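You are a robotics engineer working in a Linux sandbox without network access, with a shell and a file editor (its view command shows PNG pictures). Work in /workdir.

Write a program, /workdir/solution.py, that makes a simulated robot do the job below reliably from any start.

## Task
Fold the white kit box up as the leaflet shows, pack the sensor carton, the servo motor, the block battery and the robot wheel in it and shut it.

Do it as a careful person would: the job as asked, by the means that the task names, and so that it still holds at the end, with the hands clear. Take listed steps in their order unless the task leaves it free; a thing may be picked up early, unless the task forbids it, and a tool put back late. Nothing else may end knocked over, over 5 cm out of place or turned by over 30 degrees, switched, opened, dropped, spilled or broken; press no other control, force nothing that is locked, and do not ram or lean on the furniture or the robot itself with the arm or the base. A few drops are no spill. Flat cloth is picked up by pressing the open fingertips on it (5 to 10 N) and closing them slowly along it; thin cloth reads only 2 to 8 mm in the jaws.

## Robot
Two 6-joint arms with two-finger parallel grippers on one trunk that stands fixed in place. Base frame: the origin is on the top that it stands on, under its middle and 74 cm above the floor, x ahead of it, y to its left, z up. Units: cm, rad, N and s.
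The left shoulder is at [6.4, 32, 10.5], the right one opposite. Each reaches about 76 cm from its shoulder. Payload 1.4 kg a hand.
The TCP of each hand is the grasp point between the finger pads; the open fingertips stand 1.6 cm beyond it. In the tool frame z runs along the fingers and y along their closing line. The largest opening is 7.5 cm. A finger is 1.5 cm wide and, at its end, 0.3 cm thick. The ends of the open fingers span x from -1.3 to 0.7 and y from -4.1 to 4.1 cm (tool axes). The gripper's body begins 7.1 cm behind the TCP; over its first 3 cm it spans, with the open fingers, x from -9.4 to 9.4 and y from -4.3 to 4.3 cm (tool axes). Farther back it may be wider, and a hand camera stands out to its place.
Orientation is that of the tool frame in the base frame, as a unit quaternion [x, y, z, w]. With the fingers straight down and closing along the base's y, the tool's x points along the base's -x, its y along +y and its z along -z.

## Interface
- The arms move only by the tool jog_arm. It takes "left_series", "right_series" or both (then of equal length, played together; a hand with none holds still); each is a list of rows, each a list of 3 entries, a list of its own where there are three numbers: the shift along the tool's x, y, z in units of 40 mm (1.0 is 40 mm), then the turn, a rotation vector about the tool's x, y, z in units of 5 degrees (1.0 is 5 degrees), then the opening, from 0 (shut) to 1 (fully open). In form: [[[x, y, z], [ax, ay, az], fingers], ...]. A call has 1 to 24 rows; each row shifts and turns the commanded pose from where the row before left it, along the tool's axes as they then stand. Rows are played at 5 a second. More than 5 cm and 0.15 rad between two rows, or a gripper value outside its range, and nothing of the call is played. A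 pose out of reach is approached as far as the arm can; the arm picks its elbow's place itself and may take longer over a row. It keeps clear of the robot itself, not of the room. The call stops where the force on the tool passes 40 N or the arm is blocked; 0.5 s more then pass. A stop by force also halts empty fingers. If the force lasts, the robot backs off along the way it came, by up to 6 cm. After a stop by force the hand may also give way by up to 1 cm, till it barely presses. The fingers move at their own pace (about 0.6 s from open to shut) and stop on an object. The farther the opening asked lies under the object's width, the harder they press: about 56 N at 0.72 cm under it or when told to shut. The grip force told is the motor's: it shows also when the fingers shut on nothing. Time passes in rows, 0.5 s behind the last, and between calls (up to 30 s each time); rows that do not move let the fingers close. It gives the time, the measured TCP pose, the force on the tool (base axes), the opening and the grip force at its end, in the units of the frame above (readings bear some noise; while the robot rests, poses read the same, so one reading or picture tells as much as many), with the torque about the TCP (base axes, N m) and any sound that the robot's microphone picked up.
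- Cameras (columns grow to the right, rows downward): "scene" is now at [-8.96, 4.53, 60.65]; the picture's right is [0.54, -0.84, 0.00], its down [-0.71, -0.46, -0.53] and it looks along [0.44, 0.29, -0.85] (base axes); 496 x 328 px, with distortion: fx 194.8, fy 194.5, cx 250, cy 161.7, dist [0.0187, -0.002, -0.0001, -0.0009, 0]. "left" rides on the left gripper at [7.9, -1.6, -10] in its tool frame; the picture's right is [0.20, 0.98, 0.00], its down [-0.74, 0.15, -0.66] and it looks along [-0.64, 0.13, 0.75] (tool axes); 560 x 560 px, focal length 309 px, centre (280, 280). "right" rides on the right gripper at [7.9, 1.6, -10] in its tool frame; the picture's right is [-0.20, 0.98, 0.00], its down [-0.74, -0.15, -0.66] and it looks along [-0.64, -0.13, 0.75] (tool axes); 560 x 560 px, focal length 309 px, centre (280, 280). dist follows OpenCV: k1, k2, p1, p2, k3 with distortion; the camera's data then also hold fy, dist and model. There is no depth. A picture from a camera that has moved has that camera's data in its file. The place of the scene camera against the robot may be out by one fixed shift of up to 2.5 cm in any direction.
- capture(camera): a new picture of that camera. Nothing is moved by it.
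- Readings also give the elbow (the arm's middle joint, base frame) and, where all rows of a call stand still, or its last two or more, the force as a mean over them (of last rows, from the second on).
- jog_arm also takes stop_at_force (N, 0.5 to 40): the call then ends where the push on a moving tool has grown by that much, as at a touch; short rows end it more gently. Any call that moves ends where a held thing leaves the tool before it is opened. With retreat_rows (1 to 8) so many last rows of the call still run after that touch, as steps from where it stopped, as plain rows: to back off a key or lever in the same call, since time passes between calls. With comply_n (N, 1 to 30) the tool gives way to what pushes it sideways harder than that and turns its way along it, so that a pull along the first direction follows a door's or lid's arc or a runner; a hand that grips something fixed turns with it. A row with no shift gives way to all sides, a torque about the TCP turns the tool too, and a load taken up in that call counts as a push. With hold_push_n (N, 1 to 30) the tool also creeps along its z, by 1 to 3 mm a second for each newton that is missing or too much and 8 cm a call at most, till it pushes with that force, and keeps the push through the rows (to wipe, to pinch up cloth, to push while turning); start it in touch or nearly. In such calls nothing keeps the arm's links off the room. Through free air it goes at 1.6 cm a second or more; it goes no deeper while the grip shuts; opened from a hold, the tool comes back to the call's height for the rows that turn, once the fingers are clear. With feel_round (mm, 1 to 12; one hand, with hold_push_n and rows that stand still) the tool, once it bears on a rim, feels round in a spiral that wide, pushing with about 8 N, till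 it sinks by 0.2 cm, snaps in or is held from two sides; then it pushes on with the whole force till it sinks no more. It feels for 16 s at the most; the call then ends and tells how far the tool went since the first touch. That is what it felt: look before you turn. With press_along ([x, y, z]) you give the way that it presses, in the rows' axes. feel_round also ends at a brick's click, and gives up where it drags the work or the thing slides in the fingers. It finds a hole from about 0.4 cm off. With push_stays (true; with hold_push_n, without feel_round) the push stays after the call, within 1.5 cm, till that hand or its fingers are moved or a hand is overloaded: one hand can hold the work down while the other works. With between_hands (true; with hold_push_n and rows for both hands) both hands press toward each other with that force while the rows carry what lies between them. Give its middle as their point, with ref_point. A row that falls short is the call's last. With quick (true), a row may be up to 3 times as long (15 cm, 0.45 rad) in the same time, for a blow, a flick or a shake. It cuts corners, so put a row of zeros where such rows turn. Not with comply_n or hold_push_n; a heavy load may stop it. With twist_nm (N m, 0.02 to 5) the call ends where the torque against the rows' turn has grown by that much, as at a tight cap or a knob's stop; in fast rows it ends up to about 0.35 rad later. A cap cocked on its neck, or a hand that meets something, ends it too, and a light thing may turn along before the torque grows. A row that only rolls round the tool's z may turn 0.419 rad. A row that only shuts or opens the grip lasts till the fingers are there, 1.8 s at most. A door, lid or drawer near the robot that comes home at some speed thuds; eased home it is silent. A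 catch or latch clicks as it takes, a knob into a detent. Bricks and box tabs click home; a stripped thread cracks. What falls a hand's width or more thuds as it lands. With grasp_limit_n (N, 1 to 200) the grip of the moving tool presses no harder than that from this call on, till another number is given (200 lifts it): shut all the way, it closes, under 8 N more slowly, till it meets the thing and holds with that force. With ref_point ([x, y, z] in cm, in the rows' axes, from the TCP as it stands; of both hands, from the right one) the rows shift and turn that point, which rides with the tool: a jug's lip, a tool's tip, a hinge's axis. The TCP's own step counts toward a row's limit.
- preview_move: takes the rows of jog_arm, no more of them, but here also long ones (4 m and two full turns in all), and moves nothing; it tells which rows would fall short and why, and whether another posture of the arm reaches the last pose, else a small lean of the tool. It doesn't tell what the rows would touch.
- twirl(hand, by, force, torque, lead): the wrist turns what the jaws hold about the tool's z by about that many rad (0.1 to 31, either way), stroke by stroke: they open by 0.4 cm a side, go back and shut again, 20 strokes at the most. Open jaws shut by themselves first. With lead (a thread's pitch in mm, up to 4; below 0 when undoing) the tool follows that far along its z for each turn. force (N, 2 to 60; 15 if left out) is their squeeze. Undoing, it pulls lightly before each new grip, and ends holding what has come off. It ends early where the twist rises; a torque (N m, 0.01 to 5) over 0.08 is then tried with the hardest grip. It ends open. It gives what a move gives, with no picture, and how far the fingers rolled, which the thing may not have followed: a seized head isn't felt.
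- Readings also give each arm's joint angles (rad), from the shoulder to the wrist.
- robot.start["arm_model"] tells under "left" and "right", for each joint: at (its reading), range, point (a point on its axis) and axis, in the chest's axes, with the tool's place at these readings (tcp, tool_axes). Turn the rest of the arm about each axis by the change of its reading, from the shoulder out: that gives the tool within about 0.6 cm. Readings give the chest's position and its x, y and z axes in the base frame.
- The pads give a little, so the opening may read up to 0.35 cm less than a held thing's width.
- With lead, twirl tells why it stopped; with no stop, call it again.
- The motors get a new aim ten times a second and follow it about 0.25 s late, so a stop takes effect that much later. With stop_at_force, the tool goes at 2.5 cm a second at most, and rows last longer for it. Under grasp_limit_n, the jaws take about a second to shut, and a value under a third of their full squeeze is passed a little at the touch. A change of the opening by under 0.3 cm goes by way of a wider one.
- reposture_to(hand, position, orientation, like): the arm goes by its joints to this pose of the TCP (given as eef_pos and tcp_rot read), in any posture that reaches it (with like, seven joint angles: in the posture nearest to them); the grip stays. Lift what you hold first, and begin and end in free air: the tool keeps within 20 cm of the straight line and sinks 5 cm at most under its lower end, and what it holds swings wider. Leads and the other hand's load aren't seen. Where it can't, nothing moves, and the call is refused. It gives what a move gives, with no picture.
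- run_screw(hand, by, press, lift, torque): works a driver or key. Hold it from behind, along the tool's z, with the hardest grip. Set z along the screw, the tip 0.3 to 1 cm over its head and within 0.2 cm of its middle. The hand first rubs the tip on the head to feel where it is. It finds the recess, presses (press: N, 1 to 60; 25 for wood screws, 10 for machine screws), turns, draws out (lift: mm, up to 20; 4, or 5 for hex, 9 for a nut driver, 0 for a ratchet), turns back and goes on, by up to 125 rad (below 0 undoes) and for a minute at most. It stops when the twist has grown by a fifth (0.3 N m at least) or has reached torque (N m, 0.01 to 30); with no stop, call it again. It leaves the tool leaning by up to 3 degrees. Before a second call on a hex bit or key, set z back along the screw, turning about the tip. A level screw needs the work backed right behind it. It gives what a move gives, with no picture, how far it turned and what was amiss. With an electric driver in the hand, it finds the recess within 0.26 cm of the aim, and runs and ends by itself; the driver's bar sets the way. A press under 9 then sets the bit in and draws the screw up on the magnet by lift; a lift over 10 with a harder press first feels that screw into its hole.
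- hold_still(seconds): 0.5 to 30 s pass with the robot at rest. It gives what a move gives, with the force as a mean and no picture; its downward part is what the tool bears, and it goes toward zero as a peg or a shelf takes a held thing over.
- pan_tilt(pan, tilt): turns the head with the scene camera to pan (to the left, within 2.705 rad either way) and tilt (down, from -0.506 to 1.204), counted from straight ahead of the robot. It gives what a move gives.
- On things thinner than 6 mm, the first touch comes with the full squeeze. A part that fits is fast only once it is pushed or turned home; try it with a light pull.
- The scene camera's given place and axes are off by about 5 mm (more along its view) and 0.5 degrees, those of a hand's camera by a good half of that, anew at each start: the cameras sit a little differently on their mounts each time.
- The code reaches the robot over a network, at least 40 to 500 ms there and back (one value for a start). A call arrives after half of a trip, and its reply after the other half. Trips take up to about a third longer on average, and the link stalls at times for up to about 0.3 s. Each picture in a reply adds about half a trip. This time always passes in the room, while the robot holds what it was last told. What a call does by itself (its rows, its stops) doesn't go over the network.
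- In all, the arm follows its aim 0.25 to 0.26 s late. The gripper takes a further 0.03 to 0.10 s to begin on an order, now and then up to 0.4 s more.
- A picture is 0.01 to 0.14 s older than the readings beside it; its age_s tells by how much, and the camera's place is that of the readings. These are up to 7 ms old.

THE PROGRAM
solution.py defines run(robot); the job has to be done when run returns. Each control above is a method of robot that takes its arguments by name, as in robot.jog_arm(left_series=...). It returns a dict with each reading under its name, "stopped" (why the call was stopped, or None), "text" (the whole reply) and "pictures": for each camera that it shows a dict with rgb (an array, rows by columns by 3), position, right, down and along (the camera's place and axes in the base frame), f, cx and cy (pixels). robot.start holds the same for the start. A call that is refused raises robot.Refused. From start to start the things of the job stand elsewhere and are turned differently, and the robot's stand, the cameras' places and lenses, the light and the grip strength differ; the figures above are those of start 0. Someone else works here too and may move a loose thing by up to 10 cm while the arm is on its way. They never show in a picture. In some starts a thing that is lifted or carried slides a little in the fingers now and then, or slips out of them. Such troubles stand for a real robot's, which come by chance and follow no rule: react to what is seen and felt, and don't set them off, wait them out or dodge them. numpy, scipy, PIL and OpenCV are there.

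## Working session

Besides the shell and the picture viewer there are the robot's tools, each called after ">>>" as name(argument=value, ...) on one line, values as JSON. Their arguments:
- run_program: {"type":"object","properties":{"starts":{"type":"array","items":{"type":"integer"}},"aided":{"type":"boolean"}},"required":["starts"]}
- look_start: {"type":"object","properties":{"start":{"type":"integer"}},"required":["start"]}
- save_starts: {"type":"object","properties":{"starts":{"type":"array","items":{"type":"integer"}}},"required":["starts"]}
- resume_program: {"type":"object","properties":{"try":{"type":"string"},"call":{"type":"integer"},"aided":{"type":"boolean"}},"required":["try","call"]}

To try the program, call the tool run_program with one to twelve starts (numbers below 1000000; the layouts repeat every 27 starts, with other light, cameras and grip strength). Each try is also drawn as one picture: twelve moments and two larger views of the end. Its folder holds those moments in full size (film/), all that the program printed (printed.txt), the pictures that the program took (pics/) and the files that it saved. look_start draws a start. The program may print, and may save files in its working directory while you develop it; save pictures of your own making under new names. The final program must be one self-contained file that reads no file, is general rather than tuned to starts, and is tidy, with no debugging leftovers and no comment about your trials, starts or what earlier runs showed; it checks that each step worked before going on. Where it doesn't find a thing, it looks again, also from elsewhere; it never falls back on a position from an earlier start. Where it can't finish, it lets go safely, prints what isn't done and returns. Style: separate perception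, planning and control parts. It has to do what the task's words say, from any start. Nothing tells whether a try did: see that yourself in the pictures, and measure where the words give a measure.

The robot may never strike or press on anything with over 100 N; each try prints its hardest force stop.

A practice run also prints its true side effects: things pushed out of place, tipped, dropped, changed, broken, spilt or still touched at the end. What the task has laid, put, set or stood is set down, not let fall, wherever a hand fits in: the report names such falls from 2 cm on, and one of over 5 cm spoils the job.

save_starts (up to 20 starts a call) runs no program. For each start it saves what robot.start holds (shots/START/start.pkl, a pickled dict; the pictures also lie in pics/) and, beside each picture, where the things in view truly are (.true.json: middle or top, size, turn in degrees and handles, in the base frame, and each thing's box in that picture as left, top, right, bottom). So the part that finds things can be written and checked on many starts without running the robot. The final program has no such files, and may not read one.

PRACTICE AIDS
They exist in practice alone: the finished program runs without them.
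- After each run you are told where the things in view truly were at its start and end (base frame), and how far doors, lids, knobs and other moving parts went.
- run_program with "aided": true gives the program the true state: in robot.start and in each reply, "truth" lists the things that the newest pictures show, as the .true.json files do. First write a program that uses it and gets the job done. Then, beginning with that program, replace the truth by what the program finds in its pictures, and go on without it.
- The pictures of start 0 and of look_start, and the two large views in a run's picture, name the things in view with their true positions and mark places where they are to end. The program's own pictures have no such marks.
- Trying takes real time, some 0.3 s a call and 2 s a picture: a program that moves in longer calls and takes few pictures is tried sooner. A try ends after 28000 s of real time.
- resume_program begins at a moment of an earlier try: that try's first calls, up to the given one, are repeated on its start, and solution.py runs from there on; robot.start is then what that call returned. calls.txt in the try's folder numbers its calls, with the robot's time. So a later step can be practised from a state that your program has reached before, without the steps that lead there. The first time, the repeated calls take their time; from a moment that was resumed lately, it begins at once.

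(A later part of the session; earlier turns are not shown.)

```bash
cd /workdir && sed -i 's/^Dev.STEP=4/Dev.STEP=0/' /tmp/s.py; python3 mim/go.py exp/p7.py,/tmp/s.py "seed=2,err=.004" 2>&1 | cut -c1-250 | head -22; bash /tmp/t13.sh
```

```text
--- {'seed': 2, 'err': 0.004} None
ready   t12 [1.4 r -1 0 0 42] hold [ 6.36 -6.8 ] lean 29 FW=90 WT=90 IW=90 BW=45 FL=42 S+=89 fe+=90 be+=88 W+=100 S-=89 fe-=90 be-=88 W-=100 | r front ear/front wall 1, l front ear/front wall 1, wall top/l f-1 0 25
bent    t19 [-4.7 -0.   5.3] F[ 1. -0. -5.] w7.51 BW=90 LID=61 be+=90 be-=90 | r front ear/front wall 1, back wall/r back ear 1, l front ear/front wall 1, back wall/l back ear 1, wall top/l f-1 0 26, lid/r f1 0 5
backing t25 [-4.9 -0.   5.2] F[ 1.  0. -5.] w5.91 LID=62 | r front ear/front wall 1, back wall/r back ear 1, l front ear/front wall 1, back wall/l back ear 1, wall top/l f-1 0 26, lid/r f1 0 5
free    t27 [-4.9 -0.   5.2] F[ 1.  0. -5.] w5.91  | back wall/r back ear 1, back wall/l back ear 1, lid/r f1 0 5
at flap t31 [ 6.7 -0.4 11. ] F[-0. -0. -3.] w-0.12  | back wall/r back ear 1, back wall/l back ear 1, lid/r f1 0 4
tuck    t37 [-4.7 -0.   5.2] F[13. -0. -1.] w5.97 BW=84 LID=73 FL=110 | r back ear/r lid wing 1, l back ear/l lid wing 1, back wall/r f-1 0 12, lid/r f1 0 4, lid flap/l f-1 0 11
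tuck    t37 [ 4.5 -0.3  7.3] F[-12.   0.  -3.] w-0.13  | r back ear/r lid wing 1, l back ear/l lid wing 1, back wall/r f-1 0 12, lid/r f1 0 4, lid flap/l f-1 0 11
tuck    t39 [-4.3 -0.   4.7] F[12.  0. -9.] w5.93 BW=86 LID=83 FL=98 | back wall/r f-1 0 7, lid/r f1 0 9, lid flap/l f-1 0 12
tuck    t39 [ 5.3 -0.3  5. ] F[-11.  -0.   0.] w-0.13  | back wall/r f-1 0 7, lid/r f1 0 9, lid flap/l f-1 0 12
tuck    t41 [-4.3 -0.   4.7] F[ 3.  0. -9.] w5.93 FL=91 | inner wall/lid flap 3, back wall/r f-1 0 2, lid/r f1 0 7
tuck    t41 [10.5 -0.  10.8] F[0. 0. 3.] w-0.12  | inner wall/lid flap 3, back wall/r f-1 0 2, lid/r f1 0 7
home    t43 [-4.  -0.1  4. ] F[ 2.  0. -8.] w5.90 BW=88 LID=96 FL=81 | inner wall/lid flap 3, lid/r f1 0 7
pressed t60 [-4.  0.  4.] F[-0.  0.  0.] w5.90  | r back ear/r lid wing 1, l back ear/l lid wing 1, inner wall/lid flap 3
left    t62 [-14.3  -0.1   7.4] F[-0.  1.  1.] w7.50  | r back ear/r lid wing 1, l back ear/l lid wing 1, inner wall/lid flap 3
Changed: the hands do not reach it	--- {'seed': 1, 'err': 0.004, 'box': (26, 0, 180), } None
flap max 129.0 [53, 50, 60] ('right', (-1, 0, 0, 42)) [ 2.3 -0.  -0. ] {('left cam', 'lid flap'): 8.6}	--- {'seed': 2, 'err': 0.004, 'box': (26, 0, 180), , 'strong': 1.25} None
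flap max 109.0 [87, 96, 80] ('right', (-1, 0, 0, 42)) [ 0.  0. -0.] {}	--- {'seed': 3, 'err': 0.004, 'box': (26, 0, 180), , 'strong': 0.8} None
flap max 109.0 [87, 96, 81] ('right', (-1, 0, 0, 42)) [ 0.1  0.  -0. ] {}	--- {'seed': 4, 'err': 0.004, 'box': (26, 0, 0), } None
flap max 111.0 [87, 95, 82] ('left', (1, 0, 0, 42)) [ 0.1  0.  -0. ] {}	--- {'seed': 5, 'err': 0.004, 'box': (30, -5, 20), } None
flap max 108.0 [87, 96, 80] ('left', (1, 0, 0, 42)) [ 0.1 -0.  -0. ] {}	--- {'seed': 7, 'err': 0.004, 'box': (30, 7, 150), } None
flap max 111.0 [87, 96, 81] ('right', (1, 0, 0, 42)) [ 0.1  0.  -0. ] {}	--- {'seed': 12, 'err': 0.004, 'box': (34, 0, 60), } None
--- {'seed': 9, 'err': 0.004, 'box': (34, 5, 120), } None	flap max 92.0 [54, 52, 43] ('right', (-1, 0, -18, 42)) [ 0.5  0.1 -0. ] {}
--- {'seed': 10, 'err': 0.004, 'box': (22, 4, 170), } None	flap max 110.0 [87, 96, 81] ('right', (-1, 0, 0, 30)) [ 0.1  0.  -0. ] {}
--- {'seed': 11, 'err': 0.004, 'box': (28, -8, 200), } None	flap max 109.0 [87, 96, 80] ('right', (-1, 0, 18, 30)) [ 0.  0. -0.] {}
--- {'seed': 13, 'err': 0.004, 'box': (24, 8, -20), } None	flap max 107.0 [87, 96, 80] ('left', (1, 0, 18, 30)) [ 0.1 -0.  -0. ] {}
--- {'seed': 14, 'err': 0.004, 'box': (30, 0, 190), , 'strong': 1.15} None	flap max 107.0 [87, 96, 80] ('right', (-1, 0, 18, 42)) [ 0.3  0.1 -0. ] {}
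--- {'seed': 15, 'err': 0.004, 'box': (26, -3, 10), , 'strong': 0.85} None	flap max 108.0 [87, 96, 81] ('left', (1, 0, 0, 30)) [ 0.  0. -0.] {}
--- {'seed': 6, 'err': 0.004, 'box': (26, 0, 180), , 'angles': {'right side': 88, 'left side': 88, 'right front ear': 90, 'left front ear': 90, 'right back ear': 88, 'left back ear': 88, 'front wall': 90, 'wall top': 90,	flap max 117.0 [87, 96, 80] ('right', (-1, 0, 0, 42)) [ 0.1  0.  -0. ] {}
```

```bash
cd /workdir && cat > tools/resume.py <<'EOF'
# usage: resume.py RUNDIR MARK -> patches solution.py with the state at that mark
import sys,pickle,glob,numpy as np
d=glob.glob(f'/workdir/runs/{sys.argv[1]}')[0]; name=sys.argv[2]; S=pickle.load(open(d+'/states.pkl','rb')); log=[x for f in sorted(glob.glob(d+'/log*.pkl')) for x in pickle.load(open(f,'rb'))]
total=len(open(d+'/calls.txt').read().strip().split('\n')); n=len(log)-1
k,st=S[name]; st=pickle.loads(st); st['room']=S['room']; st=pickle.dumps(st)
s=open('/workdir/solution.py').read().replace('RESUME = None','RESUME = %r'%st.hex(),1)
open('/workdir/solution.py','w').write(s); print('try',d.split('/')[-1],'call',total-n+k,total,n)
EOF
python3 - <<'EOF'
import sys; sys.path.insert(0,'/workdir/tools')
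from ed import *
sub('/workdir/dev/harness.py',"""            self.holding = {h: Stop(**v) for h, v in st.get('holding', {}).items()}
""","""            self.holding = {h: Stop(**v) for h, v in st.get('holding', {}).items()}
            self.room.table_edges, self.room.walls, solids, self.tray = st['room']
            for k, faces in solids.items(): self.room.solids[k] = Solid.__new__(Solid); self.room.solids[k].faces = faces
""")
EOF
cat > exp/shut.py <<'EOF'

def main(d):
    import sys, traceback; sys.stdout=open('out.txt','w',1); n=[0]
    def shut_lid(task):
        n[0]+=1; print('CALL', len(d.robot.log)-1); d.mark('shut%d' % n[0])
        if n[0]>1: raise Failed('enough')
        Job.shut_lid(d, task)
    d.shut_lid=shut_lid
    try: d.shut(); d.park_both()
    except Exception as e: print('STOP',repr(e)[:150],[(f.name,f.lineno) for f in traceback.extract_tb(e.__traceback__)][-5:])
    d.note('end'); d.robot.states['room']=(d.room.table_edges,d.room.walls,{k:v.faces for k,v in d.room.solids.items()},d.tray)
EOF
./mk.sh exp/shut.py; python3 tools/resume.py 050_start108 shut1; tail -2 runs/050_start108/calls.txt
```

```text
try 050_start108 call 650 731 731
730 1342.5 s jog_arm
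731 1344.4 s jog_arm
```

>>> resume_program(try="050_start108", call=650, aided=true)

```text
start 108: the program ran to its end; ended at 1262 s after 56 calls; force stops 1, the hardest at 40 N; side effects: none; picture: runs/051_start108/film.png
truly, at the start (base frame, cm): white kit box middle [24.1, 19.1, 0.2], turned 101.0 degrees; sensor carton middle [23.0, 60.2, 1.3], turned 58.0 degrees; white kit box inside top [23.9, 19.1, 0.3], turned 101.0 degrees; servo motor middle [30.1, 55.0, 1.4], turned 49.0 degrees; block battery middle [24.9, 47.9, 1.3], turned 60.0 degrees; robot wheel middle [18.0, 52.9, 1.3], turned 54.0 degrees; kit tray middle [23.9, 54.0, 0.6], turned 54.0 degrees; white kit box right back ear middle [13.2, 27.6, 0.2], turned to 0.0 degrees (shut 90.0, open 0.0); white kit box right side middle [22.0, 29.4, 0.2], turned to -0.0 degrees (shut 90.0, open 0.0); white kit box right front ear middle [31.0, 31.3, 0.2], turned to -0.0 degrees (shut 90.0, open 0.0); white kit box right lid wing middle [4.7, 24.9, 0.2], turned to 0.0 degrees (shut 90.0, open 0.0); kit box leaflet middle [-21.9, 35.2, 13.3], turned 84.0 degrees; white kit box left front ear middle [35.2, 10.7, 0.2], turned to -0.0 degrees (shut 90.0, open 0.0); white kit box left side middle [26.2, 8.8, 0.2], turned to -0.0 degrees (shut 90.0, open 0.0); white kit box left back ear middle [17.4, 7.1, 0.2], turned to 0.0 degrees (shut 90.0, open 0.0)
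truly, at the end (base frame, cm): white kit box middle [26.8, -2.4, 0.2], turned 0.0 degrees; sensor carton middle [23.4, -4.3, 1.2], turned 0.0 degrees; white kit box inside top [26.8, -2.2, 0.3], turned 0.0 degrees; servo motor middle [23.7, 0.7, 1.3], turned 179.0 degrees; block battery middle [29.9, -4.3, 1.2], turned 178.0 degrees; robot wheel middle [29.9, -0.1, 1.2], turned -139.0 degrees; white kit box lid flap middle [26.9, 2.7, 16.9], turned to 42.1 degrees (shut 90.0, open 0.0); white kit box left lid wing middle [19.5, 4.0, 9.7], turned to 102.3 degrees (shut 90.0, open 0.0); white kit box lid middle [26.9, 5.7, 9.9], turned to 51.3 degrees (shut 90.0, open 0.0); white kit box left side middle [18.6, -2.3, 2.5], turned to 89.0 degrees (shut 90.0, open 0.0); white kit box wall top middle [26.8, -8.8, 4.9], turned to 83.0 degrees (shut 90.0, open 0.0); white kit box left front ear middle [21.5, -8.7, 2.6], turned to 89.6 degrees (shut 90.0, open 0.0); white kit box left back ear middle [21.3, 4.0, 2.5], turned to 88.3 degrees (shut 90.0, open 0.0); white kit box inner wall middle [26.8, -8.4, 2.6], turned to 96.1 degrees (shut 90.0, open 0.0); white kit box front wall middle [26.8, -9.1, 2.5], turned to 89.4 degrees (shut 90.0, open 0.0); white kit box right lid wing middle [34.3, 3.9, 9.7], turned to 98.7 degrees (shut 90.0, open 0.0)
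truly, parts that move: white kit box right back ear turns from 90 (shut) to 0 (open) degrees: 0 at the start, -23 to 172 on the way, 89.2 at the end; white kit box right side turns from 90 (shut) to 0 (open) degrees: -0 at the start, -0 to 144.3 on the way, 90.1 at the end; white kit box right front ear turns from 90 (shut) to 0 (open) degrees: -0 at the start, -23.1 to 172 on the way, 89.6 at the end; white kit box right lid wing turns from 90 (shut) to 0 (open) degrees: 0 at the start, 0 to 167.4 on the way, 98.7 at the end; white kit box left front ear turns from 90 (shut) to 0 (open) degrees: -0 at the start, -13.1 to 172 on the way, 89.6 at the end; white kit box left side turns from 90 (shut) to 0 (open) degrees: -0 at the start, -0 to 140.8 on the way, 89 at the end; white kit box left back ear turns from 90 (shut) to 0 (open) degrees: 0 at the start, -13.1 to 172 on the way, 88.3 at the end; white kit box inner wall turns from 90 (shut) to 0 (open) degrees: -0 at the start, -0.1 to 123.3 on the way, 96.1 at the end
```

```bash
cd /workdir; tools/o.sh 051 108
```

```text
== LidShut lid t1162 FW=89 WT=83 IW=96 BW=44 S+=90 fe+=90 be+=89 W+=100 be-=89 box [27.0, -2.1] 0.0
CALL 0
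holds t1173 [6.3 6.9 4.7] F[-4 -0 -22.] FL=53 fe-=90 S-=89
 look l None 17 0.76 
ready t1178 [1.4 l 1 0 0 42] hold [6.36 6.8 ] lean 29 W-=103
bent t1185 [-5 0.2 4.9] F[1 -0 -4.] w7.46 BW=90 LID=62 box [26.9, -2.1] 0.0
backing t1192 [-5.2 -0.1 4.6] F[1 -0 -4.] w5.90 LID=65
free t1195 [-5.2 -0.1 4.6] F[1 -0 -4.] w5.90 
at flap t1199 [6.7 0.4 10.6] F[-1 1 -3.] 
tuck t1205 [-4.6 0.4 5.1] F[12 -0 0.] w6.00 BW=86 LID=83 box [27.0, -1.9, 0.3] -1.0 t1
tuck t1205 [4.4 0.5 7.5] F[-12 -1 -2.] 
tuck t1207 [-4.2 0.4 4.2] F[10 -1 -6.] w5.96 LID=89 FL=31 box [27.0, -1.9] -1.0
tuck t1207 [4.8 0.6 6 ] F[-12 1 -5.] 
tuck t1209 [-4.4 0.2 3.9] F[1 -1 -5.] w5.93 FL=33 box [27.0, -1.9] -1.0
tuck t1209 [10.5 -0.1 10.5] F[1 -1 5.] 
home t1211 [-4.3 0.3 4.3] F[3 -1 -11.] w5.91 BW=91 LID=86
pressed t1229 [-4.1 0.2 4.2] F[4 -1 -14.] w5.93 FL=27 box [26.9, -2.0] -1.0
 look l None 12 0.00 LID92~6(51) FL88~4(42)
 look l None 12 0.78 BW87~3(51) LID92~6(51) FL88~4(42)
refind [29.1 11.28 246.29] 0.40 t1236 BW=51 LID=51 FL=42 box [26.9, -2.4] -1.0
refind [9.53 -10.59 221 ] 0.37 t1247 
 look l None 7 0.07 BW87~3(53) LID92~6(52) FL88~4(42)
left t1262 [-35.2 9 18.8] F[-1 -0 2.] BW=53 box [26.8, -2.4] 0.0
== LidShut lid t1262 
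CALL 56
STOP Failed('enough') [('shut', 2979), ('fold_up', 2859), ('attempt', 2831), ('perform', 2823), ('shut_lid', 3118)]
end t1262 est [25.9 -2.4 270.2]
```

```bash
cd /workdir && ls runs/051_start108 runs/051_start108/film; grep -o "lid flap turns[^;]*" runs/051_start108/printed.txt; cat > /tmp/a.py <<'EOF'
exec(open('/workdir/tools/lib.py').read())
log,S=load('051_start108')
for i,(n,k,r) in enumerate(log):
    if 1190<r.get('time',0)<1212:
        T={t['name'].replace('white kit box ',''):t for t in r.get('truth',[])}
        print(i,n,r['time'],{k:(T[k]['now'],T[k]['centre']) for k in ('lid flap','lid','back wall') if k in T}); show(log,S,[i])
E=estimate_at(S,14); print(E.x[36:],E.angles['flap'])
EOF
python3 /tmp/a.py | cut -c1-220
```

```text
runs/051_start108:
calls.txt
film
film.png
log0.pkl
out.txt
pics
printed.txt
solution.py
states.pkl

runs/051_start108/film:
00_0s.png
01_55s.png
02_94s.png
03_157s.png
04_247s.png
05_343s.png
06_544s.png
07_713s.png
08_882s.png
09_1097s.png
10_1240s.png
11_1262s.png
14 hold_still 1191.9 {'lid flap': (53.1, [27.0, -8.3, 9.1]), 'lid': (64.9, [26.9, -1.1, 7.4]), 'back wall': (90.5, [26.9, 4.6, 2.5])}
14 hol t1191.9  l n0 tip[-5.23 -0.06  4.65] F[-1.  0.  0.] w5.90 g0 r n0 tip[6.24 6.92 4.74] F[ 2. -1. 21.] w0.00 g40  
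15 jog_arm 1194.7 {'lid flap': (52.9, [26.9, -8.3, 9.1]), 'lid': (64.9, [26.9, -1.1, 7.4]), 'back wall': (90.5, [26.9, 4.6, 2.5])}
15 jog t1194.7  r n11 tip[ 6.52 10.73  8.16] F[ 1. -5.  1.] w0.00 g40  
16 jog_arm 1197.4 {'lid flap': (52.9, [26.9, -8.3, 9.1]), 'lid': (64.8, [26.9, -1.1, 7.4]), 'back wall': (90.5, [26.9, 4.6, 2.5])}
16 jog t1197.4  r n10 tip[ 7.77  0.57 13.69] F[-2.  4.  2.] w0.00 g40  
17 jog_arm 1198.9 {'lid flap': (52.9, [26.9, -8.3, 9.1]), 'lid': (64.8, [26.9, -1.1, 7.4]), 'back wall': (90.5, [26.9, 4.6, 2.5])}
17 jog t1198.9  r n4 tip[ 6.71  0.41 10.62] F[1. 0. 1.] w0.00 g40  
18 jog_arm 1199.9 {'lid flap': (52.9, [26.9, -8.3, 9.1]), 'lid': (64.8, [26.9, -1.1, 7.4]), 'back wall': (90.5, [26.9, 4.6, 2.5])}
18 jog t1199.9  r n2 tip[6.64 0.33 9.32] F[-0. -0.  1.] w0.00 g41  
19 jog_arm 1204.6 {'lid flap': (54.6, [26.9, -8.3, 6.0]), 'lid': (83.2, [27.0, -0.9, 6.1]), 'back wall': (86.3, [27.0, 4.9, 2.5])}
19 jog t1204.6  l n20 tip[-4.56  0.43  5.11] F[-10.   3.   3.] w6.00 g4 r n20 tip[4.42 0.55 7.47] F[14. -2.  2.] w0.00 g40  
20 jog_arm 1207.3 {'lid flap': (30.9, [26.9, -9.0, 4.9]), 'lid': (88.7, [27.0, -1.1, 5.3]), 'back wall': (86.9, [27.0, 4.9, 2.5])}
20 jog t1207.3  l n10 tip[-4.18  0.36  4.24] F[-10.  -2.   3.] w5.96 g2 r n10 tip[4.79 0.58 6.01] F[7. 1. 6.] w0.00 g40  
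21 jog_arm 1209.2 {'lid flap': (32.8, [26.9, -9.0, 4.9]), 'lid': (88.0, [27.0, -1.2, 5.3]), 'back wall': (87.4, [27.0, 4.9, 2.5])}
21 jog t1209.2  l n6 tip[-4.45  0.23  3.86] F[-2. -1.  2.] w5.93 g1 r n6 tip[10.5  -0.13 10.53] F[ 0. -1. -2.] w0.00 g41  
22 jog_arm 1211.4 {'lid flap': (31.7, [26.9, -9.3, 4.8]), 'lid': (85.6, [27.0, -1.5, 5.3]), 'back wall': (90.6, [27.0, 4.7, 2.5])}
22 jog t1211.4  l n8 tip[-4.28  0.25  4.28] F[-5. -1.  8.] w5.91 g0  
[25.92 -2.08  4.71] 88
```

```bash
cd /workdir && cat > exp/shut2.py <<'EOF'

def main(d):
    import sys, traceback; sys.stdout=open('out.txt','w',1)
    follow=d.arms.follow
    def f(paths, g=None):
        if len(paths)<2: return follow(paths,g)
        for i in range(0,max(map(len,paths.values())),CHUNK):
            follow({h:p[i:i+CHUNK] or p[-1:] for h,p in paths.items()})
            T=d.things(); o=np.array([*T['white kit box']['centre'][:2],0]); H=d.E.heading
            print(i,' | '.join('%s F%s'%(d.tip(h).round(1)[::2],(d.arms.push(h,d.E.origin+H@d.tip(h))@H).round(0)[::2]) for h in paths),[T[k]['now'] if k in T else None for k in ('back wall','lid','lid flap')],((o-d.E.origin)@H).round(1)[:2])
        print('-')
    d.arms.follow=f; d.survey=lambda *a: None
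    note=d.note; d.note=lambda tag,h=None: None if tag=='tuck' else note(tag,h)
    try: d.shut_lid(LidShut(d.angles,'lid')); d.arms.wait(10)
    except Exception as e: print('STOP',repr(e)[:150],[(f.name,f.lineno) for f in traceback.extract_tb(e.__traceback__)][-5:])
    d.note('end')
CHUNK=2
EOF
./mk.sh exp/shut2.py; python3 tools/resume.py 050_start108 shut1
```

```text
try 050_start108 call 650 731 731
```

>>> resume_program(try="050_start108", call=650, aided=true)

```text
start 108: the program ran to its end; ended at 1252 s after 49 calls; force stops 0; side effects: none; picture: runs/052_start108/film.png
truly, at the start (base frame, cm): white kit box middle [24.1, 19.1, 0.2], turned 101.0 degrees; sensor carton middle [23.0, 60.2, 1.3], turned 58.0 degrees; white kit box inside top [23.9, 19.1, 0.3], turned 101.0 degrees; servo motor middle [30.1, 55.0, 1.4], turned 49.0 degrees; block battery middle [24.9, 47.9, 1.3], turned 60.0 degrees; robot wheel middle [18.0, 52.9, 1.3], turned 54.0 degrees; kit tray middle [23.9, 54.0, 0.6], turned 54.0 degrees; white kit box right back ear middle [13.2, 27.6, 0.2], turned to 0.0 degrees (shut 90.0, open 0.0); white kit box right side middle [22.0, 29.4, 0.2], turned to -0.0 degrees (shut 90.0, open 0.0); white kit box right front ear middle [31.0, 31.3, 0.2], turned to -0.0 degrees (shut 90.0, open 0.0); white kit box right lid wing middle [4.7, 24.9, 0.2], turned to 0.0 degrees (shut 90.0, open 0.0); kit box leaflet middle [-21.9, 35.2, 13.3], turned 84.0 degrees; white kit box left front ear middle [35.2, 10.7, 0.2], turned to -0.0 degrees (shut 90.0, open 0.0); white kit box left side middle [26.2, 8.8, 0.2], turned to -0.0 degrees (shut 90.0, open 0.0); white kit box left back ear middle [17.4, 7.1, 0.2],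 turned to 0.0 degrees (shut 90.0, open 0.0)
truly, at the end (base frame, cm): white kit box middle [26.8, -2.4, 0.2], turned -1.0 degrees; sensor carton middle [23.4, -4.3, 1.2], turned -1.0 degrees; white kit box inside top [26.8, -2.2, 0.3], turned -1.0 degrees; servo motor middle [23.7, 0.7, 1.3], turned 178.0 degrees; block battery middle [29.9, -4.4, 1.2], turned 178.0 degrees; robot wheel middle [29.9, -0.1, 1.2], turned -140.0 degrees; white kit box lid middle [26.9, 5.8, 9.8], turned to 51.9 degrees (shut 90.0, open 0.0); white kit box wall top middle [26.7, -8.8, 4.9], turned to 83.0 degrees (shut 90.0, open 0.0); white kit box back wall middle [26.9, 5.7, 2.0], turned to 51.1 degrees (shut 90.0, open 0.0); white kit box front wall middle [26.7, -9.1, 2.5], turned to 89.4 degrees (shut 90.0, open 0.0); white kit box inner wall middle [26.8, -8.4, 2.6], turned to 96.0 degrees (shut 90.0, open 0.0); white kit box right lid wing middle [34.4, 4.0, 9.7], turned to 98.7 degrees (shut 90.0, open 0.0); white kit box right back ear middle [32.4, 3.9, 2.5], turned to 89.3 degrees (shut 90.0, open 0.0); white kit box left back ear middle [21.4, 4.1, 2.5], turned to 88.2 degrees (shut 90.0, open 0.0); white kit box lid flap middle [26.9, 2.9, 16.9], turned to 42.1 degrees (shut 90.0, open 0.0); white kit box right side middle [35.0, -2.5, 2.5], turned to 90.1 degrees (shut 90.0, open 0.0)
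truly, parts that move: white kit box right back ear turns from 90 (shut) to 0 (open) degrees: 0 at the start, 0 to 90.1 on the way, 89.3 at the end; white kit box right side turns from 90 (shut) to 0 (open) degrees: -0 at the start, -0 to 90.2 on the way, 90.1 at the end; white kit box right front ear turns from 90 (shut) to 0 (open) degrees: -0 at the start, -0 to -0 on the way, -0 at the end; white kit box right lid wing turns from 90 (shut) to 0 (open) degrees: 0 at the start, 0 to 99.7 on the way, 98.7 at the end; white kit box left front ear turns from 90 (shut) to 0 (open) degrees: -0 at the start, -0 to 90.1 on the way, 90.1 at the end; white kit box left side turns from 90 (shut) to 0 (open) degrees: -0 at the start, -0 to 89.1 on the way, 89.1 at the end; white kit box left back ear turns from 90 (shut) to 0 (open) degrees: 0 at the start, 0 to 90.1 on the way, 88.2 at the end; white kit box wall top turns from 90 (shut) to 0 (open) degrees: 83.2 at the start, 83 to 83.2 on the way, 83 at the end
```

```bash
cd /workdir; tools/o.sh 052 108
```

```text
holds t1174 [6.2 7 4.7] F[-5 -0 -22.] FW=91 WT=83 IW=96 BW=44 FL=53 S+=90 be+=89 W+=100 S-=89 fe-=90 be-=89 box [27.0, -2.1] 0.0
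 look l None 23 0.70 
ready t1178 [1.4 l 1 0 0 42] hold [6.36 6.8 ] lean 29 W-=103
bent t1185 [-5 0.2 4.9] F[1 -0 -3.] w7.52 BW=90 LID=62 box [26.9, -2.1] 0.0
backing t1191 [-5.2 -0.1 4.7] F[1 -0 -4.] w5.94 LID=65 box [26.9, -2.0] 0.0
free t1194 [-5.2 -0.1 4.7] F[1 -0 -4.] w5.94 FL=50
at flap t1198 [6.7 0.4 10.6] F[-0 1 -3.] 
0 [6.7 9 ] F[-0 -3.] | [-5.2 4.6] F[1 -4.] [90.5, 65.8, 49.7] [-0.1 1 ]
2 [6.7 8.3] F[-0 -2.] | [-5.1 4.6] F[2 -3.] [90.5, 69.2, 51.5] [-0.1 1 ]
4 [6.8 7.5] F[-1 -2.] | [-4.5 4.9] F[1 -2.] [90.5, 71.6, 57.3] [-0.1 1 ]
6 [6.1 7.5] F[-2 -3.] | [-4.4 5 ] F[3 -1.] [89.7, 73.0, 66.5] [-0.1 1 ]
8 [5.2 7.4] F[-3 -1.] | [-4.3 5.1] F[3 0.] [90.1, 78.6, 54.6] [0 1.]
10 [4.9 7.4] F[-5 -1.] | [-4.4 5.1] F[5 0.] [86.3, 82.5, 54.5] [0 1.]
12 [4.8 7.5] F[-7 -2.] | [-4.4 5.2] F[8 -0.] [86.2, 82.1, 54.5] [0 1.]
14 [4.7 7.5] F[-9 -2.] | [-4.4 5.2] F[10 -1.] [86.2, 82.4, 54.5] [0 1.]
16 [4.6 7.4] F[-11 -2.] | [-4.4 5.2] F[11 -0.] [86.3, 82.9, 54.5] [0 1.]
18 [4.6 7.4] F[-12 -2.] | [-4.4 5.2] F[12 -0.] [86.3, 83.2, 54.5] [-0.1 1 ]
-
0 [4.7 7.2] F[-12 -4.] | [-4.4 5.2] F[13 -4.] [86.4, 83.5, 54.5] [-0.1 1 ]
2 [4.8 6.9] F[-12 -3.] | [-4.3 5 ] F[13 -5.] [86.5, 84.9, 53.3] [-0.1 1 ]
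4 [4.8 6.6] F[-12 -3.] | [-4.2 4.9] F[12 -5.] [86.7, 86.1, 47.6] [-0.1 1 ]
6 [4.9 6.3] F[-12 -4.] | [-4.2 4.7] F[11 -6.] [86.8, 87.2, 41.8] [-0.1 1 ]
8 [4.9 6.1] F[-12 -5.] | [-4.2 4.2] F[10 -6.] [86.9, 88.4, 32.8] [-0.1 1 ]
-
0 [5.1 6 ] F[-4 -4.] | [-4.3 3.9] F[4 -5.] [87.0, 88.4, 32.3] [-0.1 1 ]
2 [9.2 6.6] F[0 2.] | [-4.4 3.9] F[1 -5.] [87.3, 88.0, 33.6] [-0.1 1 ]
4 [10.6 10.9] F[0 2.] | [-4.3 3.9] F[1 -5.] [87.3, 87.9, 33.9] [-0.1 1 ]
-
home t1221 [-4.1 0.2 4.3] F[3 -1 -10.] w5.93 FL=32 LID=86 box [26.9, -2.1] -1.0
pressed t1239 [-3.9 0.1 4.3] F[3 -0 -10.] w5.93 box [26.9, -2.2] -1.0
left t1242 [-14.4 0.2 7.5] F[1 -1 -2.] w7.50 BW=51 FL=42 LID=52 box [26.8, -2.4] -1.0
end t1252 est [25.9 -2.1 270 ]
```

```bash
cd /workdir && cat > /tmp/e1.py <<'EOF'
import sys; sys.path.insert(0,'tools')
from ed import *
cut('src/c_shapes.py','    AJAR, LANDED','class LidPress','''    AJAR, LOWERED, FOLDED, ENTERED = 26, 20, 24, 12  # the lid's tilt, step by step
    TUCKED, SQUEEZE, PUSH = 83, 9, 17  # the flap's slope as it enters, the force that takes it there, and that on the lid

    def __init__(self, angles, hand, v):
        super().__init__(angles, 'lid')
        self.hands, self.v, self.flap = (hand,), v, np.clip(angles['flap'], 35, 60)
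        self.still = self.ajar(self.LOWERED, self.flap)

    def ajar(self, tilt, flap=90):
        return {**self.angles, 'back wall': 89, 'lid': 91 - tilt, 'flap': flap}

    @functools.cached_property
    def course(self):
        """The states of the box, each with the squeeze between the hands and the push on the lid.

        First the flap is folded in, then it goes down, and then the squeeze ends.
        """
        folded = self.FOLDED, self.FOLDED + self.TUCKED, self.SQUEEZE, 7
        entered = self.ENTERED, self.ENTERED + self.TUCKED, self.SQUEEZE, self.PUSH
        legs = ([*np.linspace((self.LOWERED, self.flap, 0.5, 4), folded, 14), folded], np.linspace(folded, entered, 12),
                np.linspace(entered, (*entered[:2], 1, 9), 8))
        return [[(self.ajar(tilt, flap), *forces) for tilt, flap, *forces in leg] for leg in legs]


''')
cut('src/c_shapes.py','        entered, shut = self.ajar(self.ENTERED, 90)','class Slide(Task):','''        ajar, entered, shut = self.ajar(self.AJAR), self.ajar(self.ENTERED), self.ajar(0)
        free = at(self.ajar(8), opening=FULL_OPENING).shifted(-0.4 * X)
        return [[at(ajar, 4, 3.5, opening) for opening in np.linspace(FULL_OPENING, self.SPAN, 4)] + [at(ajar, squeeze, 3.5) for squeeze in (4, 4, 0.5)],
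                between(at(ajar, 0.5, 3.5), at(self.still, 0.5, 3.5), 1, 0.03), *([at(*step) for step in leg] for leg in self.course),
                between(at(entered, 2, 9), at(shut, 2, 8), 0.2, 0.03),
                between(at(shut, 2, 5), at(shut), 0.2) + [free, free, free.shifted(3 * Z - 9 * X)]]


class FlapTuck(Tucking):
    """The flat of the shut fingers folds the flap in by its edge, and guides it down behind the front wall."""

    LOWEST = 5.5
    options = [(abs(across - 10) / 80, (blades, across)) for blades in (1, -1) for across in (-5, 5, 15, 30)]

    def legs(self, blades, across):
        def at(angles, squeeze=0.0, down=0.0):
            R, t = placement('flap', angles)
            u, _, z = R @ [-27.48, 0, 0] + t
            return Stop((u + 0.3, self.v, max(z - 1.1, self.LOWEST)), over_lid(blades, across, -2), 0.0, force=(-squeeze, 0, 0.2 * squeeze * (down > 9)))

        ready, (folding, entering, easing) = at(self.still).shifted(1.6 * X), ([at(*step) for step in leg] for leg in self.course)
        hover = from_above(ready.shifted(X), 9.5)
        return [[hover, ready], folding, entering, easing + [easing[-1].shifted(3 * X + Z), hover]]


''')
sub('src/c_shapes.py',"_, folding, entering, *_ = self.legs()","_, _, folding, entering, *_ = self.legs()")
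sub('src/e_job.py',"(backing, *keeping, home, leave)","(backing, lower, *keeping, home, leave)")
sub('src/e_job.py',"""        self.note('free', hand)
""","""        self.follow(hand, lower)
        self.note('free', hand)
""")
EOF
python3 /tmp/e1.py; python3 mim/go.py exp/p7.py,/tmp/s.py "seed=2,err=.004,mu_f=.35" 2>&1 | cut -c1-200; sed -i 's/^CHUNK=2/CHUNK=4/' exp/shut2.py; ./mk.sh exp/shut2.py; python3 tools/resume.py 050_start108 shut1
```

```text
--- {'seed': 2, 'err': 0.004, 'mu_f': 0.35} None
ready   t12 [1.4 r -1 0 0 42] hold [ 6.36 -6.8 ] lean 29 FW=90 WT=90 IW=90 BW=45 FL=42 S+=89 fe+=90 be+=88 W+=100 S-=89 fe-=90 be-=88 W-=100 | r front ear/front wall 1, l front ear/front wall 1, wall 
bent    t19 [-4.8 -0.   5.3] F[ 1. -0. -5.] w7.51 BW=90 LID=61 be+=90 be-=90 | r front ear/front wall 1, back wall/r back ear 1, l front ear/front wall 1, back wall/l back ear 1, wall top/l f-1 0 26, 
backing t25 [-4.5 -0.   5.5] F[ 0.  0. -4.] w5.91  | r front ear/front wall 1, back wall/r back ear 1, l front ear/front wall 1, back wall/l back ear 1, wall top/l f-1 0 26, lid/r f1 0 4
free    t29 [-4.4 -0.   5.2] F[ 2.  0. -6.] w5.91 LID=68 | back wall/r back ear 1, back wall/l back ear 1, lid/r f1 0 5
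at flap t33 [10.2 -0.   6.7] F[-0. -0. -4.] w-0.12  | back wall/r back ear 1, back wall/l back ear 1, lid/r f1 0 4
tuck    t38 [-4.5 -0.   5.6] F[10. -0. -7.] w5.92 BW=89 LID=64 FL=101 | back wall/r f-1 0 4, lid/r f1 0 11, lid flap/l f-1 0 7, lid flap/l f-1 2 3
tuck    t38 [5.5 0.  5.3] F[-9.  0.  1.] w-0.13  | back wall/r f-1 0 4, lid/r f1 0 11, lid flap/l f-1 0 7, lid flap/l f-1 2 3
tuck    t41 [-4.1 -0.   3.5] F[  4.   0. -11.] w5.96 LID=96 FL=81 | r front ear/inner wall 1, l front ear/inner wall 1, inner wall/lid flap 5, back wall/r f-1 0 4, lid/r f1 0 13
tuck    t41 [ 1.6 -1.3  6.7] F[-1.  0.  2.] w-0.12  | r front ear/inner wall 1, l front ear/inner wall 1, inner wall/lid flap 5, back wall/r f-1 0 4, lid/r f1 0 13
tuck    t43 [-4.2 -0.   3.5] F[-3.  0. -3.] w5.92 BW=87 | r back ear/r lid wing 2, l back ear/l lid wing 2, inner wall/lid flap 3, lid/r f1 0 5
tuck    t43 [11.1  0.1  9.8] F[ 1. -0.  2.] w-0.12  | r back ear/r lid wing 2, l back ear/l lid wing 2, inner wall/lid flap 3, lid/r f1 0 5
home    t45 [-4.1 -0.1  4. ] F[ 1.  0. -9.] w5.90  | inner wall/lid flap 3, lid/r f1 0 7
pressed t62 [-4.1 -0.1  4. ] F[-0.  0. -0.] w5.90  | r back ear/r lid wing 1, l back ear/l lid wing 1, inner wall/lid flap 3
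left    t64 [-14.3  -0.1   7.4] F[-0.  1.  1.] w7.50  | r back ear/r lid wing 1, l back ear/l lid wing 1, inner wall/lid flap 3
try 050_start108 call 650 731 731
```

>>> resume_program(try="050_start108", call=650, aided=true)

```text
start 108: the program ran to its end; ended at 1248 s after 45 calls; force stops 0; side effects: none; picture: runs/053_start108/film.png
truly, at the start (base frame, cm): white kit box middle [24.1, 19.1, 0.2], turned 101.0 degrees; sensor carton middle [23.0, 60.2, 1.3], turned 58.0 degrees; white kit box inside top [23.9, 19.1, 0.3], turned 101.0 degrees; servo motor middle [30.1, 55.0, 1.4], turned 49.0 degrees; block battery middle [24.9, 47.9, 1.3], turned 60.0 degrees; robot wheel middle [18.0, 52.9, 1.3], turned 54.0 degrees; kit tray middle [23.9, 54.0, 0.6], turned 54.0 degrees; white kit box right back ear middle [13.2, 27.6, 0.2], turned to 0.0 degrees (shut 90.0, open 0.0); white kit box right side middle [22.0, 29.4, 0.2], turned to -0.0 degrees (shut 90.0, open 0.0); white kit box right front ear middle [31.0, 31.3, 0.2], turned to -0.0 degrees (shut 90.0, open 0.0); white kit box right lid wing middle [4.7, 24.9, 0.2], turned to 0.0 degrees (shut 90.0, open 0.0); kit box leaflet middle [-21.9, 35.2, 13.3], turned 84.0 degrees; white kit box left front ear middle [35.2, 10.7, 0.2], turned to -0.0 degrees (shut 90.0, open 0.0); white kit box left side middle [26.2, 8.8, 0.2], turned to -0.0 degrees (shut 90.0, open 0.0); white kit box left back ear middle [17.4, 7.1, 0.2], turned to 0.0 degrees (shut 90.0, open 0.0)
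truly, at the end (base frame, cm): white kit box middle [27.0, -2.2, 0.2], turned 0.0 degrees; sensor carton middle [23.6, -4.1, 1.2], turned 0.0 degrees; white kit box inside top [27.0, -2.0, 0.3], turned 0.0 degrees; white kit box wall top middle [27.0, -8.5, 4.9], turned to 82.9 degrees (shut 90.0, open 0.0); white kit box front wall middle [27.0, -8.8, 2.5], turned to 89.4 degrees (shut 90.0, open 0.0); white kit box inner wall middle [27.0, -8.1, 2.6], turned to 96.2 degrees (shut 90.0, open 0.0); white kit box lid flap middle [27.0, -7.7, 2.4], turned to 84.8 degrees (shut 90.0, open 0.0); white kit box back wall middle [27.0, 4.6, 2.5], turned to 87.6 degrees (shut 90.0, open 0.0); white kit box left back ear middle [21.4, 4.2, 2.5], turned to 89.4 degrees (shut 90.0, open 0.0); white kit box lid middle [27.0, -1.5, 4.6], turned to 94.9 degrees (shut 90.0, open 0.0); white kit box left lid wing middle [19.6, -1.7, 2.9], turned to 102.6 degrees (shut 90.0, open 0.0); white kit box right side middle [35.1, -2.1, 2.5], turned to 90.1 degrees (shut 90.0, open 0.0); kit tray middle [24.0, 54.0, 0.6], turned 54.0 degrees
truly, parts that move: white kit box right back ear turns from 90 (shut) to 0 (open) degrees: 0 at the start, 0 to 90.1 on the way, 89.4 at the end; white kit box right side turns from 90 (shut) to 0 (open) degrees: -0 at the start, -0 to 90.2 on the way, 90.1 at the end; white kit box right front ear turns from 90 (shut) to 0 (open) degrees: -0 at the start, -0 to 90 on the way, 89.6 at the end; white kit box right lid wing turns from 90 (shut) to 0 (open) degrees: 0 at the start, 0 to 99.7 on the way, 99.7 at the end; white kit box left front ear turns from 90 (shut) to 0 (open) degrees: -0 at the start, -0 to 90 on the way, 90 at the end; white kit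 box left side turns from 90 (shut) to 0 (open) degrees: -0 at the start, -0 to 89.1 on the way, 89.1 at the end; white kit box left back ear turns from 90 (shut) to 0 (open) degrees: 0 at the start, 0 to 90.1 on the way, 89.4 at the end; white kit box wall top turns from 90 (shut) to 0 (open) degrees: 83.2 at the start, 82.9 to 83.2 on the way, 82.9 at the end
```

```bash
cd /workdir; tools/o.sh 053 108
```

```text
holds t1172 [6.4 6.9 4.7] F[-5 -1 -22.] FW=90 WT=83 IW=96 BW=44 FL=53 S+=90 fe+=90 be+=89 W+=100 fe-=90 S-=89 be-=89 box [27.0, -2.1] 0.0
 look l None 25 0.72 
ready t1178 [1.4 l 1 0 0 42] hold [6.36 6.8 ] lean 29 W-=103
bent t1186 [-5 0.2 5 ] F[3 -0 -5.] w7.50 BW=90 LID=61 box [26.9, -2.0] 0.0
backing t1193 [-4.8 -0.1 5.1] F[1 -0 -3.] w5.90 
free t1197 [-4.8 -0.1 4.8] F[2 -0 -5.] w5.90 LID=68
at flap t1200 [10.1 -0.1 6 ] F[-1 0 -4.] 
0 [7.8 5.5] F[-3 -1.] | [-4.7 4.7] F[3 -3.] [90.5, 68.9, 64.5] [-0.1 1 ]
4 [6.2 5.5] F[-4 0.] | [-4.6 5 ] F[6 -6.] [90.5, 64.5, 93.0] [0.1 1.1]
8 [5.3 5.6] F[-6 -1.] | [-4.6 5.2] F[8 -6.] [88.4, 64.9, 103.3] [0.1 1.1]
12 [4.8 5.7] F[-8 -1.] | [-4.6 5.3] F[9 -6.] [83.9, 69.1, 103.9] [0.1 1.1]
-
0 [5 5.6] F[-7 2.] | [-4.5 5.3] F[11 -14.] [85.2, 68.3, 103.2] [0.1 1.1]
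4 [5.5 5.5] F[-8 3.] | [-4.3 5.2] F[11 -18.] [88.5, 66.3, 101.2] [0.1 1.1]
8 [5.5 5.4] F[-8 3.] | [-4.2 4.6] F[8 -20.] [88.4, 76.5, 97.6] [0.1 1.1]
-
0 [5.5 5.5] F[-4 2.] | [-4.4 4 ] F[4 -13.] [86.7, 86.0, 91.3] [0.1 1.1]
4 [5.8 5.5] F[-0 0.] | [-4.6 3.8] F[-0 -7.] [87.1, 89.4, 89.4] [0.1 1.1]
8 [11.2 9.4] F[0 5.] | [-4.6 3.8] F[-0 -7.] [87.1, 89.5, 89.4] [0.1 1.1]
-
home t1218 [-4.5 0 3.8] F[2 -0 -9.] w5.88 FL=87 LID=93 box [27.0, -2.1] 0.0
pressed t1235 [-4.2 -0.1 4 ] F[1 0 -1.] w5.88 BW=88 FL=85 LID=95 box [27.0, -2.2] 0.0
left t1238 [-14.4 -0.1 7.4] F[0 -0 -0.] w7.48 
end t1248 est [25.9 -2.1 270 ]
```

```bash
cd /workdir && python3 - <<'EOF'
import sys; sys.path.insert(0,'tools')
from ed import *
sub('src/c_shapes.py',"np.linspace(entered, (*entered[:2], 1, 9), 8))","np.linspace(entered, (*entered[:2], 1, 12), 10))")
sub('src/c_shapes.py',"between(at(entered, 2, 9), at(shut, 2, 8)","between(at(entered, 2, 11), at(shut, 2, 7)")
sub('src/c_shapes.py',"else (172, 102, 12)","else (172, 99, 6)")
EOF
tools/o.sh 050 118 | cut -c1-140 | head -50; sed -n 175,280p src/c_zplanner.py
```

```text
room [34 46 74 48.] box [27.85 -20.03 44.13] 0.51 tray [29.88 26.05] 0.64 leaflet [-20.38 -7.23] 0.43 t0 box [27.9, -19.7] 134.0
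== EdgeLift ('side', 1) t68 
ready t75 [1.5 r 1 0 0] 
lifted t85 [0.1 9 1.6] F[0 -4 -20.] w5.99 [0.1 11.7 2.9] [0.1 6.3 0.2] g9 S+=42
left t88 [3.4 12.5 11 ] F[-0 -1 4.] S+=16 box [27.8, -19.7] 134.0
== Overbend ('side', 1) t88 
ready t104 [2.4 l 180 28 15] hold [0 0.] lean 30 
held t137 [-0.8 4.8 1.8] F[-1 -3 -4.] S+=158 fe+=-70 be+=-70 box [27.9, -19.8] 134.0
left t142 [5.1 10.5 12.5] F[1 -0 -1.] S+=94 fe+=-39 be+=-39 box [27.9, -19.8] 134.0
== EdgeLift ('side', -1) t142 
ready t154 [1.5 r -1 0 0] box [27.9, -19.7] 134.0
lifted t164 [0.1 -8.6 1.2] F[0 4 -19.] w5.20 [0.1 -6.2 0 ] [0.1 -10.9 2.3] g0 S-=4 box [27.9, -19.7] 134.0
left t168 [-0.4 -12.7 9.9] F[-1 2 4.] box [27.8, -19.6] 134.0
== EdgeLift ('side', -1) t168 
ready t172 [1.4 r -1 0 3.5] 
lifted t181 [3.4 -9 1 ] F[1 5 -19.] w5.40 [3.4 -6.5 -0 ] [3.4 -11.6 2 ] g4 S-=35 box [27.7, -19.6] 134.0
left t186 [2.9 -8.6 13.6] F[0 2 3.] S-=12
== Overbend ('side', -1) t186 
ready t204 [2.1 r 180 28 30] hold [4 5.] lean 30 
held t239 [0.9 -5.1 2.4] F[4 2 -7.] box [27.1, -18.5] 134.0
left t244 [1.1 -7.9 12.5] F[-1 1 5.] S-=81
== move inner wall t244 
goal [24 -4 30.] 3.3 15 t244 
ready t264 [1.5 r S+ 1 0] box [27.0, -18.5] 134.0
slid t273 [-5.6 -0.2 12.6] F[-0 -0 2.] box [24.6, -4.1] 120.0 t0 est [24.3 -4.3 29.8]
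== EdgeLift inner wall t273 
ready t284 [1.0 l 1 -5 1.6] 
lifted t295 [12.5 1.5 1.3] F[-5 1 -21.] w5.25 [14.7 1.6 2.8] [10.4 1.5 -0.1] g9 WT=12 IW=35 box [24.8, -4.0] 120.0
left t299 [3.3 7.2 10.1] F[-1 1 2.] WT=1 IW=12 box [24.7, -4.0] 120.0
== Overbend ('side', -1) t299 
BLOCKED the box has moved t310 
== move inner wall t314 
goal None 0.0 59 t314 
== move inner wall t314 
goal None 0.0 59 t314 
== move inner wall t314 
goal None 0.0 59 t314 
== move inner wall t314 
goal None 0.0 59 t314 
== move inner wall t314 
goal None 0.0 59 t314 
== move inner wall t314 
goal None 0.0 59 t314 
Not done: fold the box up, pack the parts, shut the lid (the inner wall is out of reach).
end t343 box [24.7, -4.1] 120.0 t0 est [24.3 -4.1 30.2]
        effort = np.linalg.norm(q - now, axis=1)
        return q[(effort / 10 - 3 * steepness + 3 * elsewhere * (effort < 0.8)).argmin()] if len(q) else None

    def viewpoint(self, hand, hinges, now, other, elsewhere=False):
        """A posture, not far from the present one, from which the box and these hinges show well."""
        placed, estimate = fold(self.estimate.angles), self.estimate
        focus = np.mean([PANELS[name].outline.mean(0) @ placed[name][0][:, :2].T + placed[name][1] for name in hinges] or [-3 * X], 0)
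        q, p, R = self.outlooks(hand, estimate.origin + estimate.heading @ (0.75 * focus), (22, 30), other)
        effort = np.linalg.norm((q - now) * [1.5, 1.5, 1.2, 1, 1, 0.5], axis=1)
        costs = {}
        for i in np.argsort(effort + 9 * elsewhere * (effort < 0.7))[:320 if elsewhere else 120:4]:
            view = View.planned(hand, p[i], R[i])
            hide_own_hand(view, p[i], R[i], 0.0)
            hide_robot(view, [other])
            doubt, points = estimate.doubt_after(view, hand, q[i], hinges)
            costs[i] = doubt + 300 / (points + 1) + effort[i] / 4
        return q[min(costs, key=costs.get)] if costs else None

    def worth_at(self, tasks, pose=None):
        """How well each of these tasks goes with the box where it is, or at this pose, up to the first that does not go."""
        estimate = copy.copy(self.estimate)
        estimate.x = np.r_[estimate.x[:36], estimate.x[36:] if pose is None else pose]
        planner, worths = copy.copy(self), []
        planner.estimate, planner.room = estimate, copy.copy(self.room)
        planner.room.estimate = estimate
        if pose is not None:
            planner.forgive()
        for task in tasks:
            worth = planner.choose(task)[0] - self.ENOUGH * bool(task.hold_on)
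            if worth < task.least_worth - self.lenience:
                break
            worths.append(worth)
        return worths


class Moves:
    """The poses on the table to which the box can be slid from where it is, and the ways there."""

    AXES = np.arange(12, 39, 2), np.arange(-34, 35, 2), np.radians(np.arange(0, 360, 10))
    SWEET_SPOT = np.array([26, 0])

    def __init__(self, estimate, room):
        self.room, self.now, self.poses = room, estimate.x[36:].copy(), np.stack(np.meshgrid(*self.AXES, indexing='ij'), -1).reshape(-1, 3)
        placed = fold(estimate.angles)
        rim = np.vstack([np.linspace(panel.outline, np.roll(panel.outline, 1, 0), 4)[1:].reshape(-1, 2) @ placed[name][0][:, :2].T + placed[name][1]
                         for name, panel in PANELS.items()])
        rim = rim[np.unique((rim / [2, 2, 6]).round(), axis=0, return_index=True)[1]]
        things, feet = (gaps.min(-1) for gaps in room.card_room(self.placed(rim)))
        self.footing = room.table_margin(self.placed(PANELS['bottom'].outline @ np.eye(2, 3))).min(-1)
        self.free = (things > 1.5) & (feet > -3) & (self.footing > 1)
        toll = 1 + 15 * np.maximum(2 - things, 0) + np.maximum(1 - feet, 0) + 2 * np.maximum(-1 - self.footing, 0)
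        reach = self.reach(Slide(estimate.angles, np.zeros((1, 3))))
        toll += np.maximum(np.hypot(self.poses[:, 0] - 24, self.poses[:, 1] / 2.2) - 9, 0) / 3 + 8 * np.clip(1 - reach, 0, 2)
        self.free &= reach > 0.8
        index = np.arange(len(self.poses)).reshape([len(axis) for axis in self.AXES])
        links = []
        for step in itertools.product((-1, 0, 1), repeat=3):
            a, b = index.ravel(), np.roll(index, step, (0, 1, 2)).ravel()
            length = self.apart(self.poses[a], self.poses[b])
            links.append(np.c_[length * (toll[a] + toll[b]) / 2, a, b][length < 5])
        cost, a, b = np.vstack(links).T
        self.cost, self.before = dijkstra(coo_matrix((cost, (a.astype(int), b.astype(int)))), return_predecessors=True,
                                          indices=self.apart(self.poses, self.now).argmin())

    @staticmethod
    def apart(a, b):
        return np.hypot(np.linalg.norm((a - b)[..., :2], axis=-1), 24 * np.sin((a - b)[..., 2] / 2))

    def placed(self, points):
        return points @ np.swapaxes(turn(Z, self.poses[:, 2]), 1, 2) + (self.poses * [1, 1, 0])[:, None]

    def reach(self, slide):
        """How well the better hand can grip a wall at each pose."""
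        margins = [np.zeros(len(self.poses))]
        for hand, (_, option) in itertools.product(HANDS, slide.options[::2]):
            grip = slide.legs(*option)[1][0]
            tcp, axes = self.placed(grip.tcp[None])[:, 0], turn(Z, self.poses[:, 2]) @ grip.axes
            nearest_corner = np.linalg.norm((tcp[:, None] + np.array([(-9, 0, -8), (9, 0, -11)]) @ np.swapaxes(axes, 1, 2) - shoulder(hand))[..., :2], axis=2).min(1)
            margins.append(np.minimum(10 * inverse(hand, tcp, axes)[1], nearest_corner - 12))
        return np.max(margins, 0)

    def promising(self, tasks):
        """Well spread poses, those first that bring the work between the arms at the least effort."""
        work = self.placed(np.mean([task.near for task in tasks], 0)[None])[:, 0, :2]
        facing = turn(Z, self.poses[:, 2]) @ np.mean([task.facing for task in tasks], 0)
        cost = np.linalg.norm((work - self.SWEET_SPOT) / [4, 8], axis=1) - 2 * facing[:, 0] + self.cost / 60
        cost -= 2 * tasks[0].crosswise * np.minimum(abs(np.sin(self.poses[:, 2])), 0.85)
        backed = [point for task in tasks for point in task.backed]
        cost[~self.free | (self.room.table_margin(self.placed(np.array([0 * X] + backed))).min(1) < 2.5)] = np.inf
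        while np.isfinite(cost.min()):
            best = cost.argmin()
            yield best
            distance = self.apart(self.poses, self.poses[best])
            cost += np.where(distance < 3, np.inf, 1.5 * np.exp(-(distance / 7) ** 2))

    def way_to(self, goal):
        """The poses on the way to a goal, in the box's present frame."""
        nodes = [goal]
        while self.before[nodes[-1]] >= 0:
            nodes.append(self.before[nodes[-1]])
        way = np.vstack([self.now, self.poses[nodes[-2::-1] or [goal]]]) - self.now
        way[:, 2] = np.unwrap(way[:, 2])
        way[1:-1] = (way[:-2] + way[1:-1] + way[2:]) / 3
        return way[1:] @ turn(Z, self.now[2])
```

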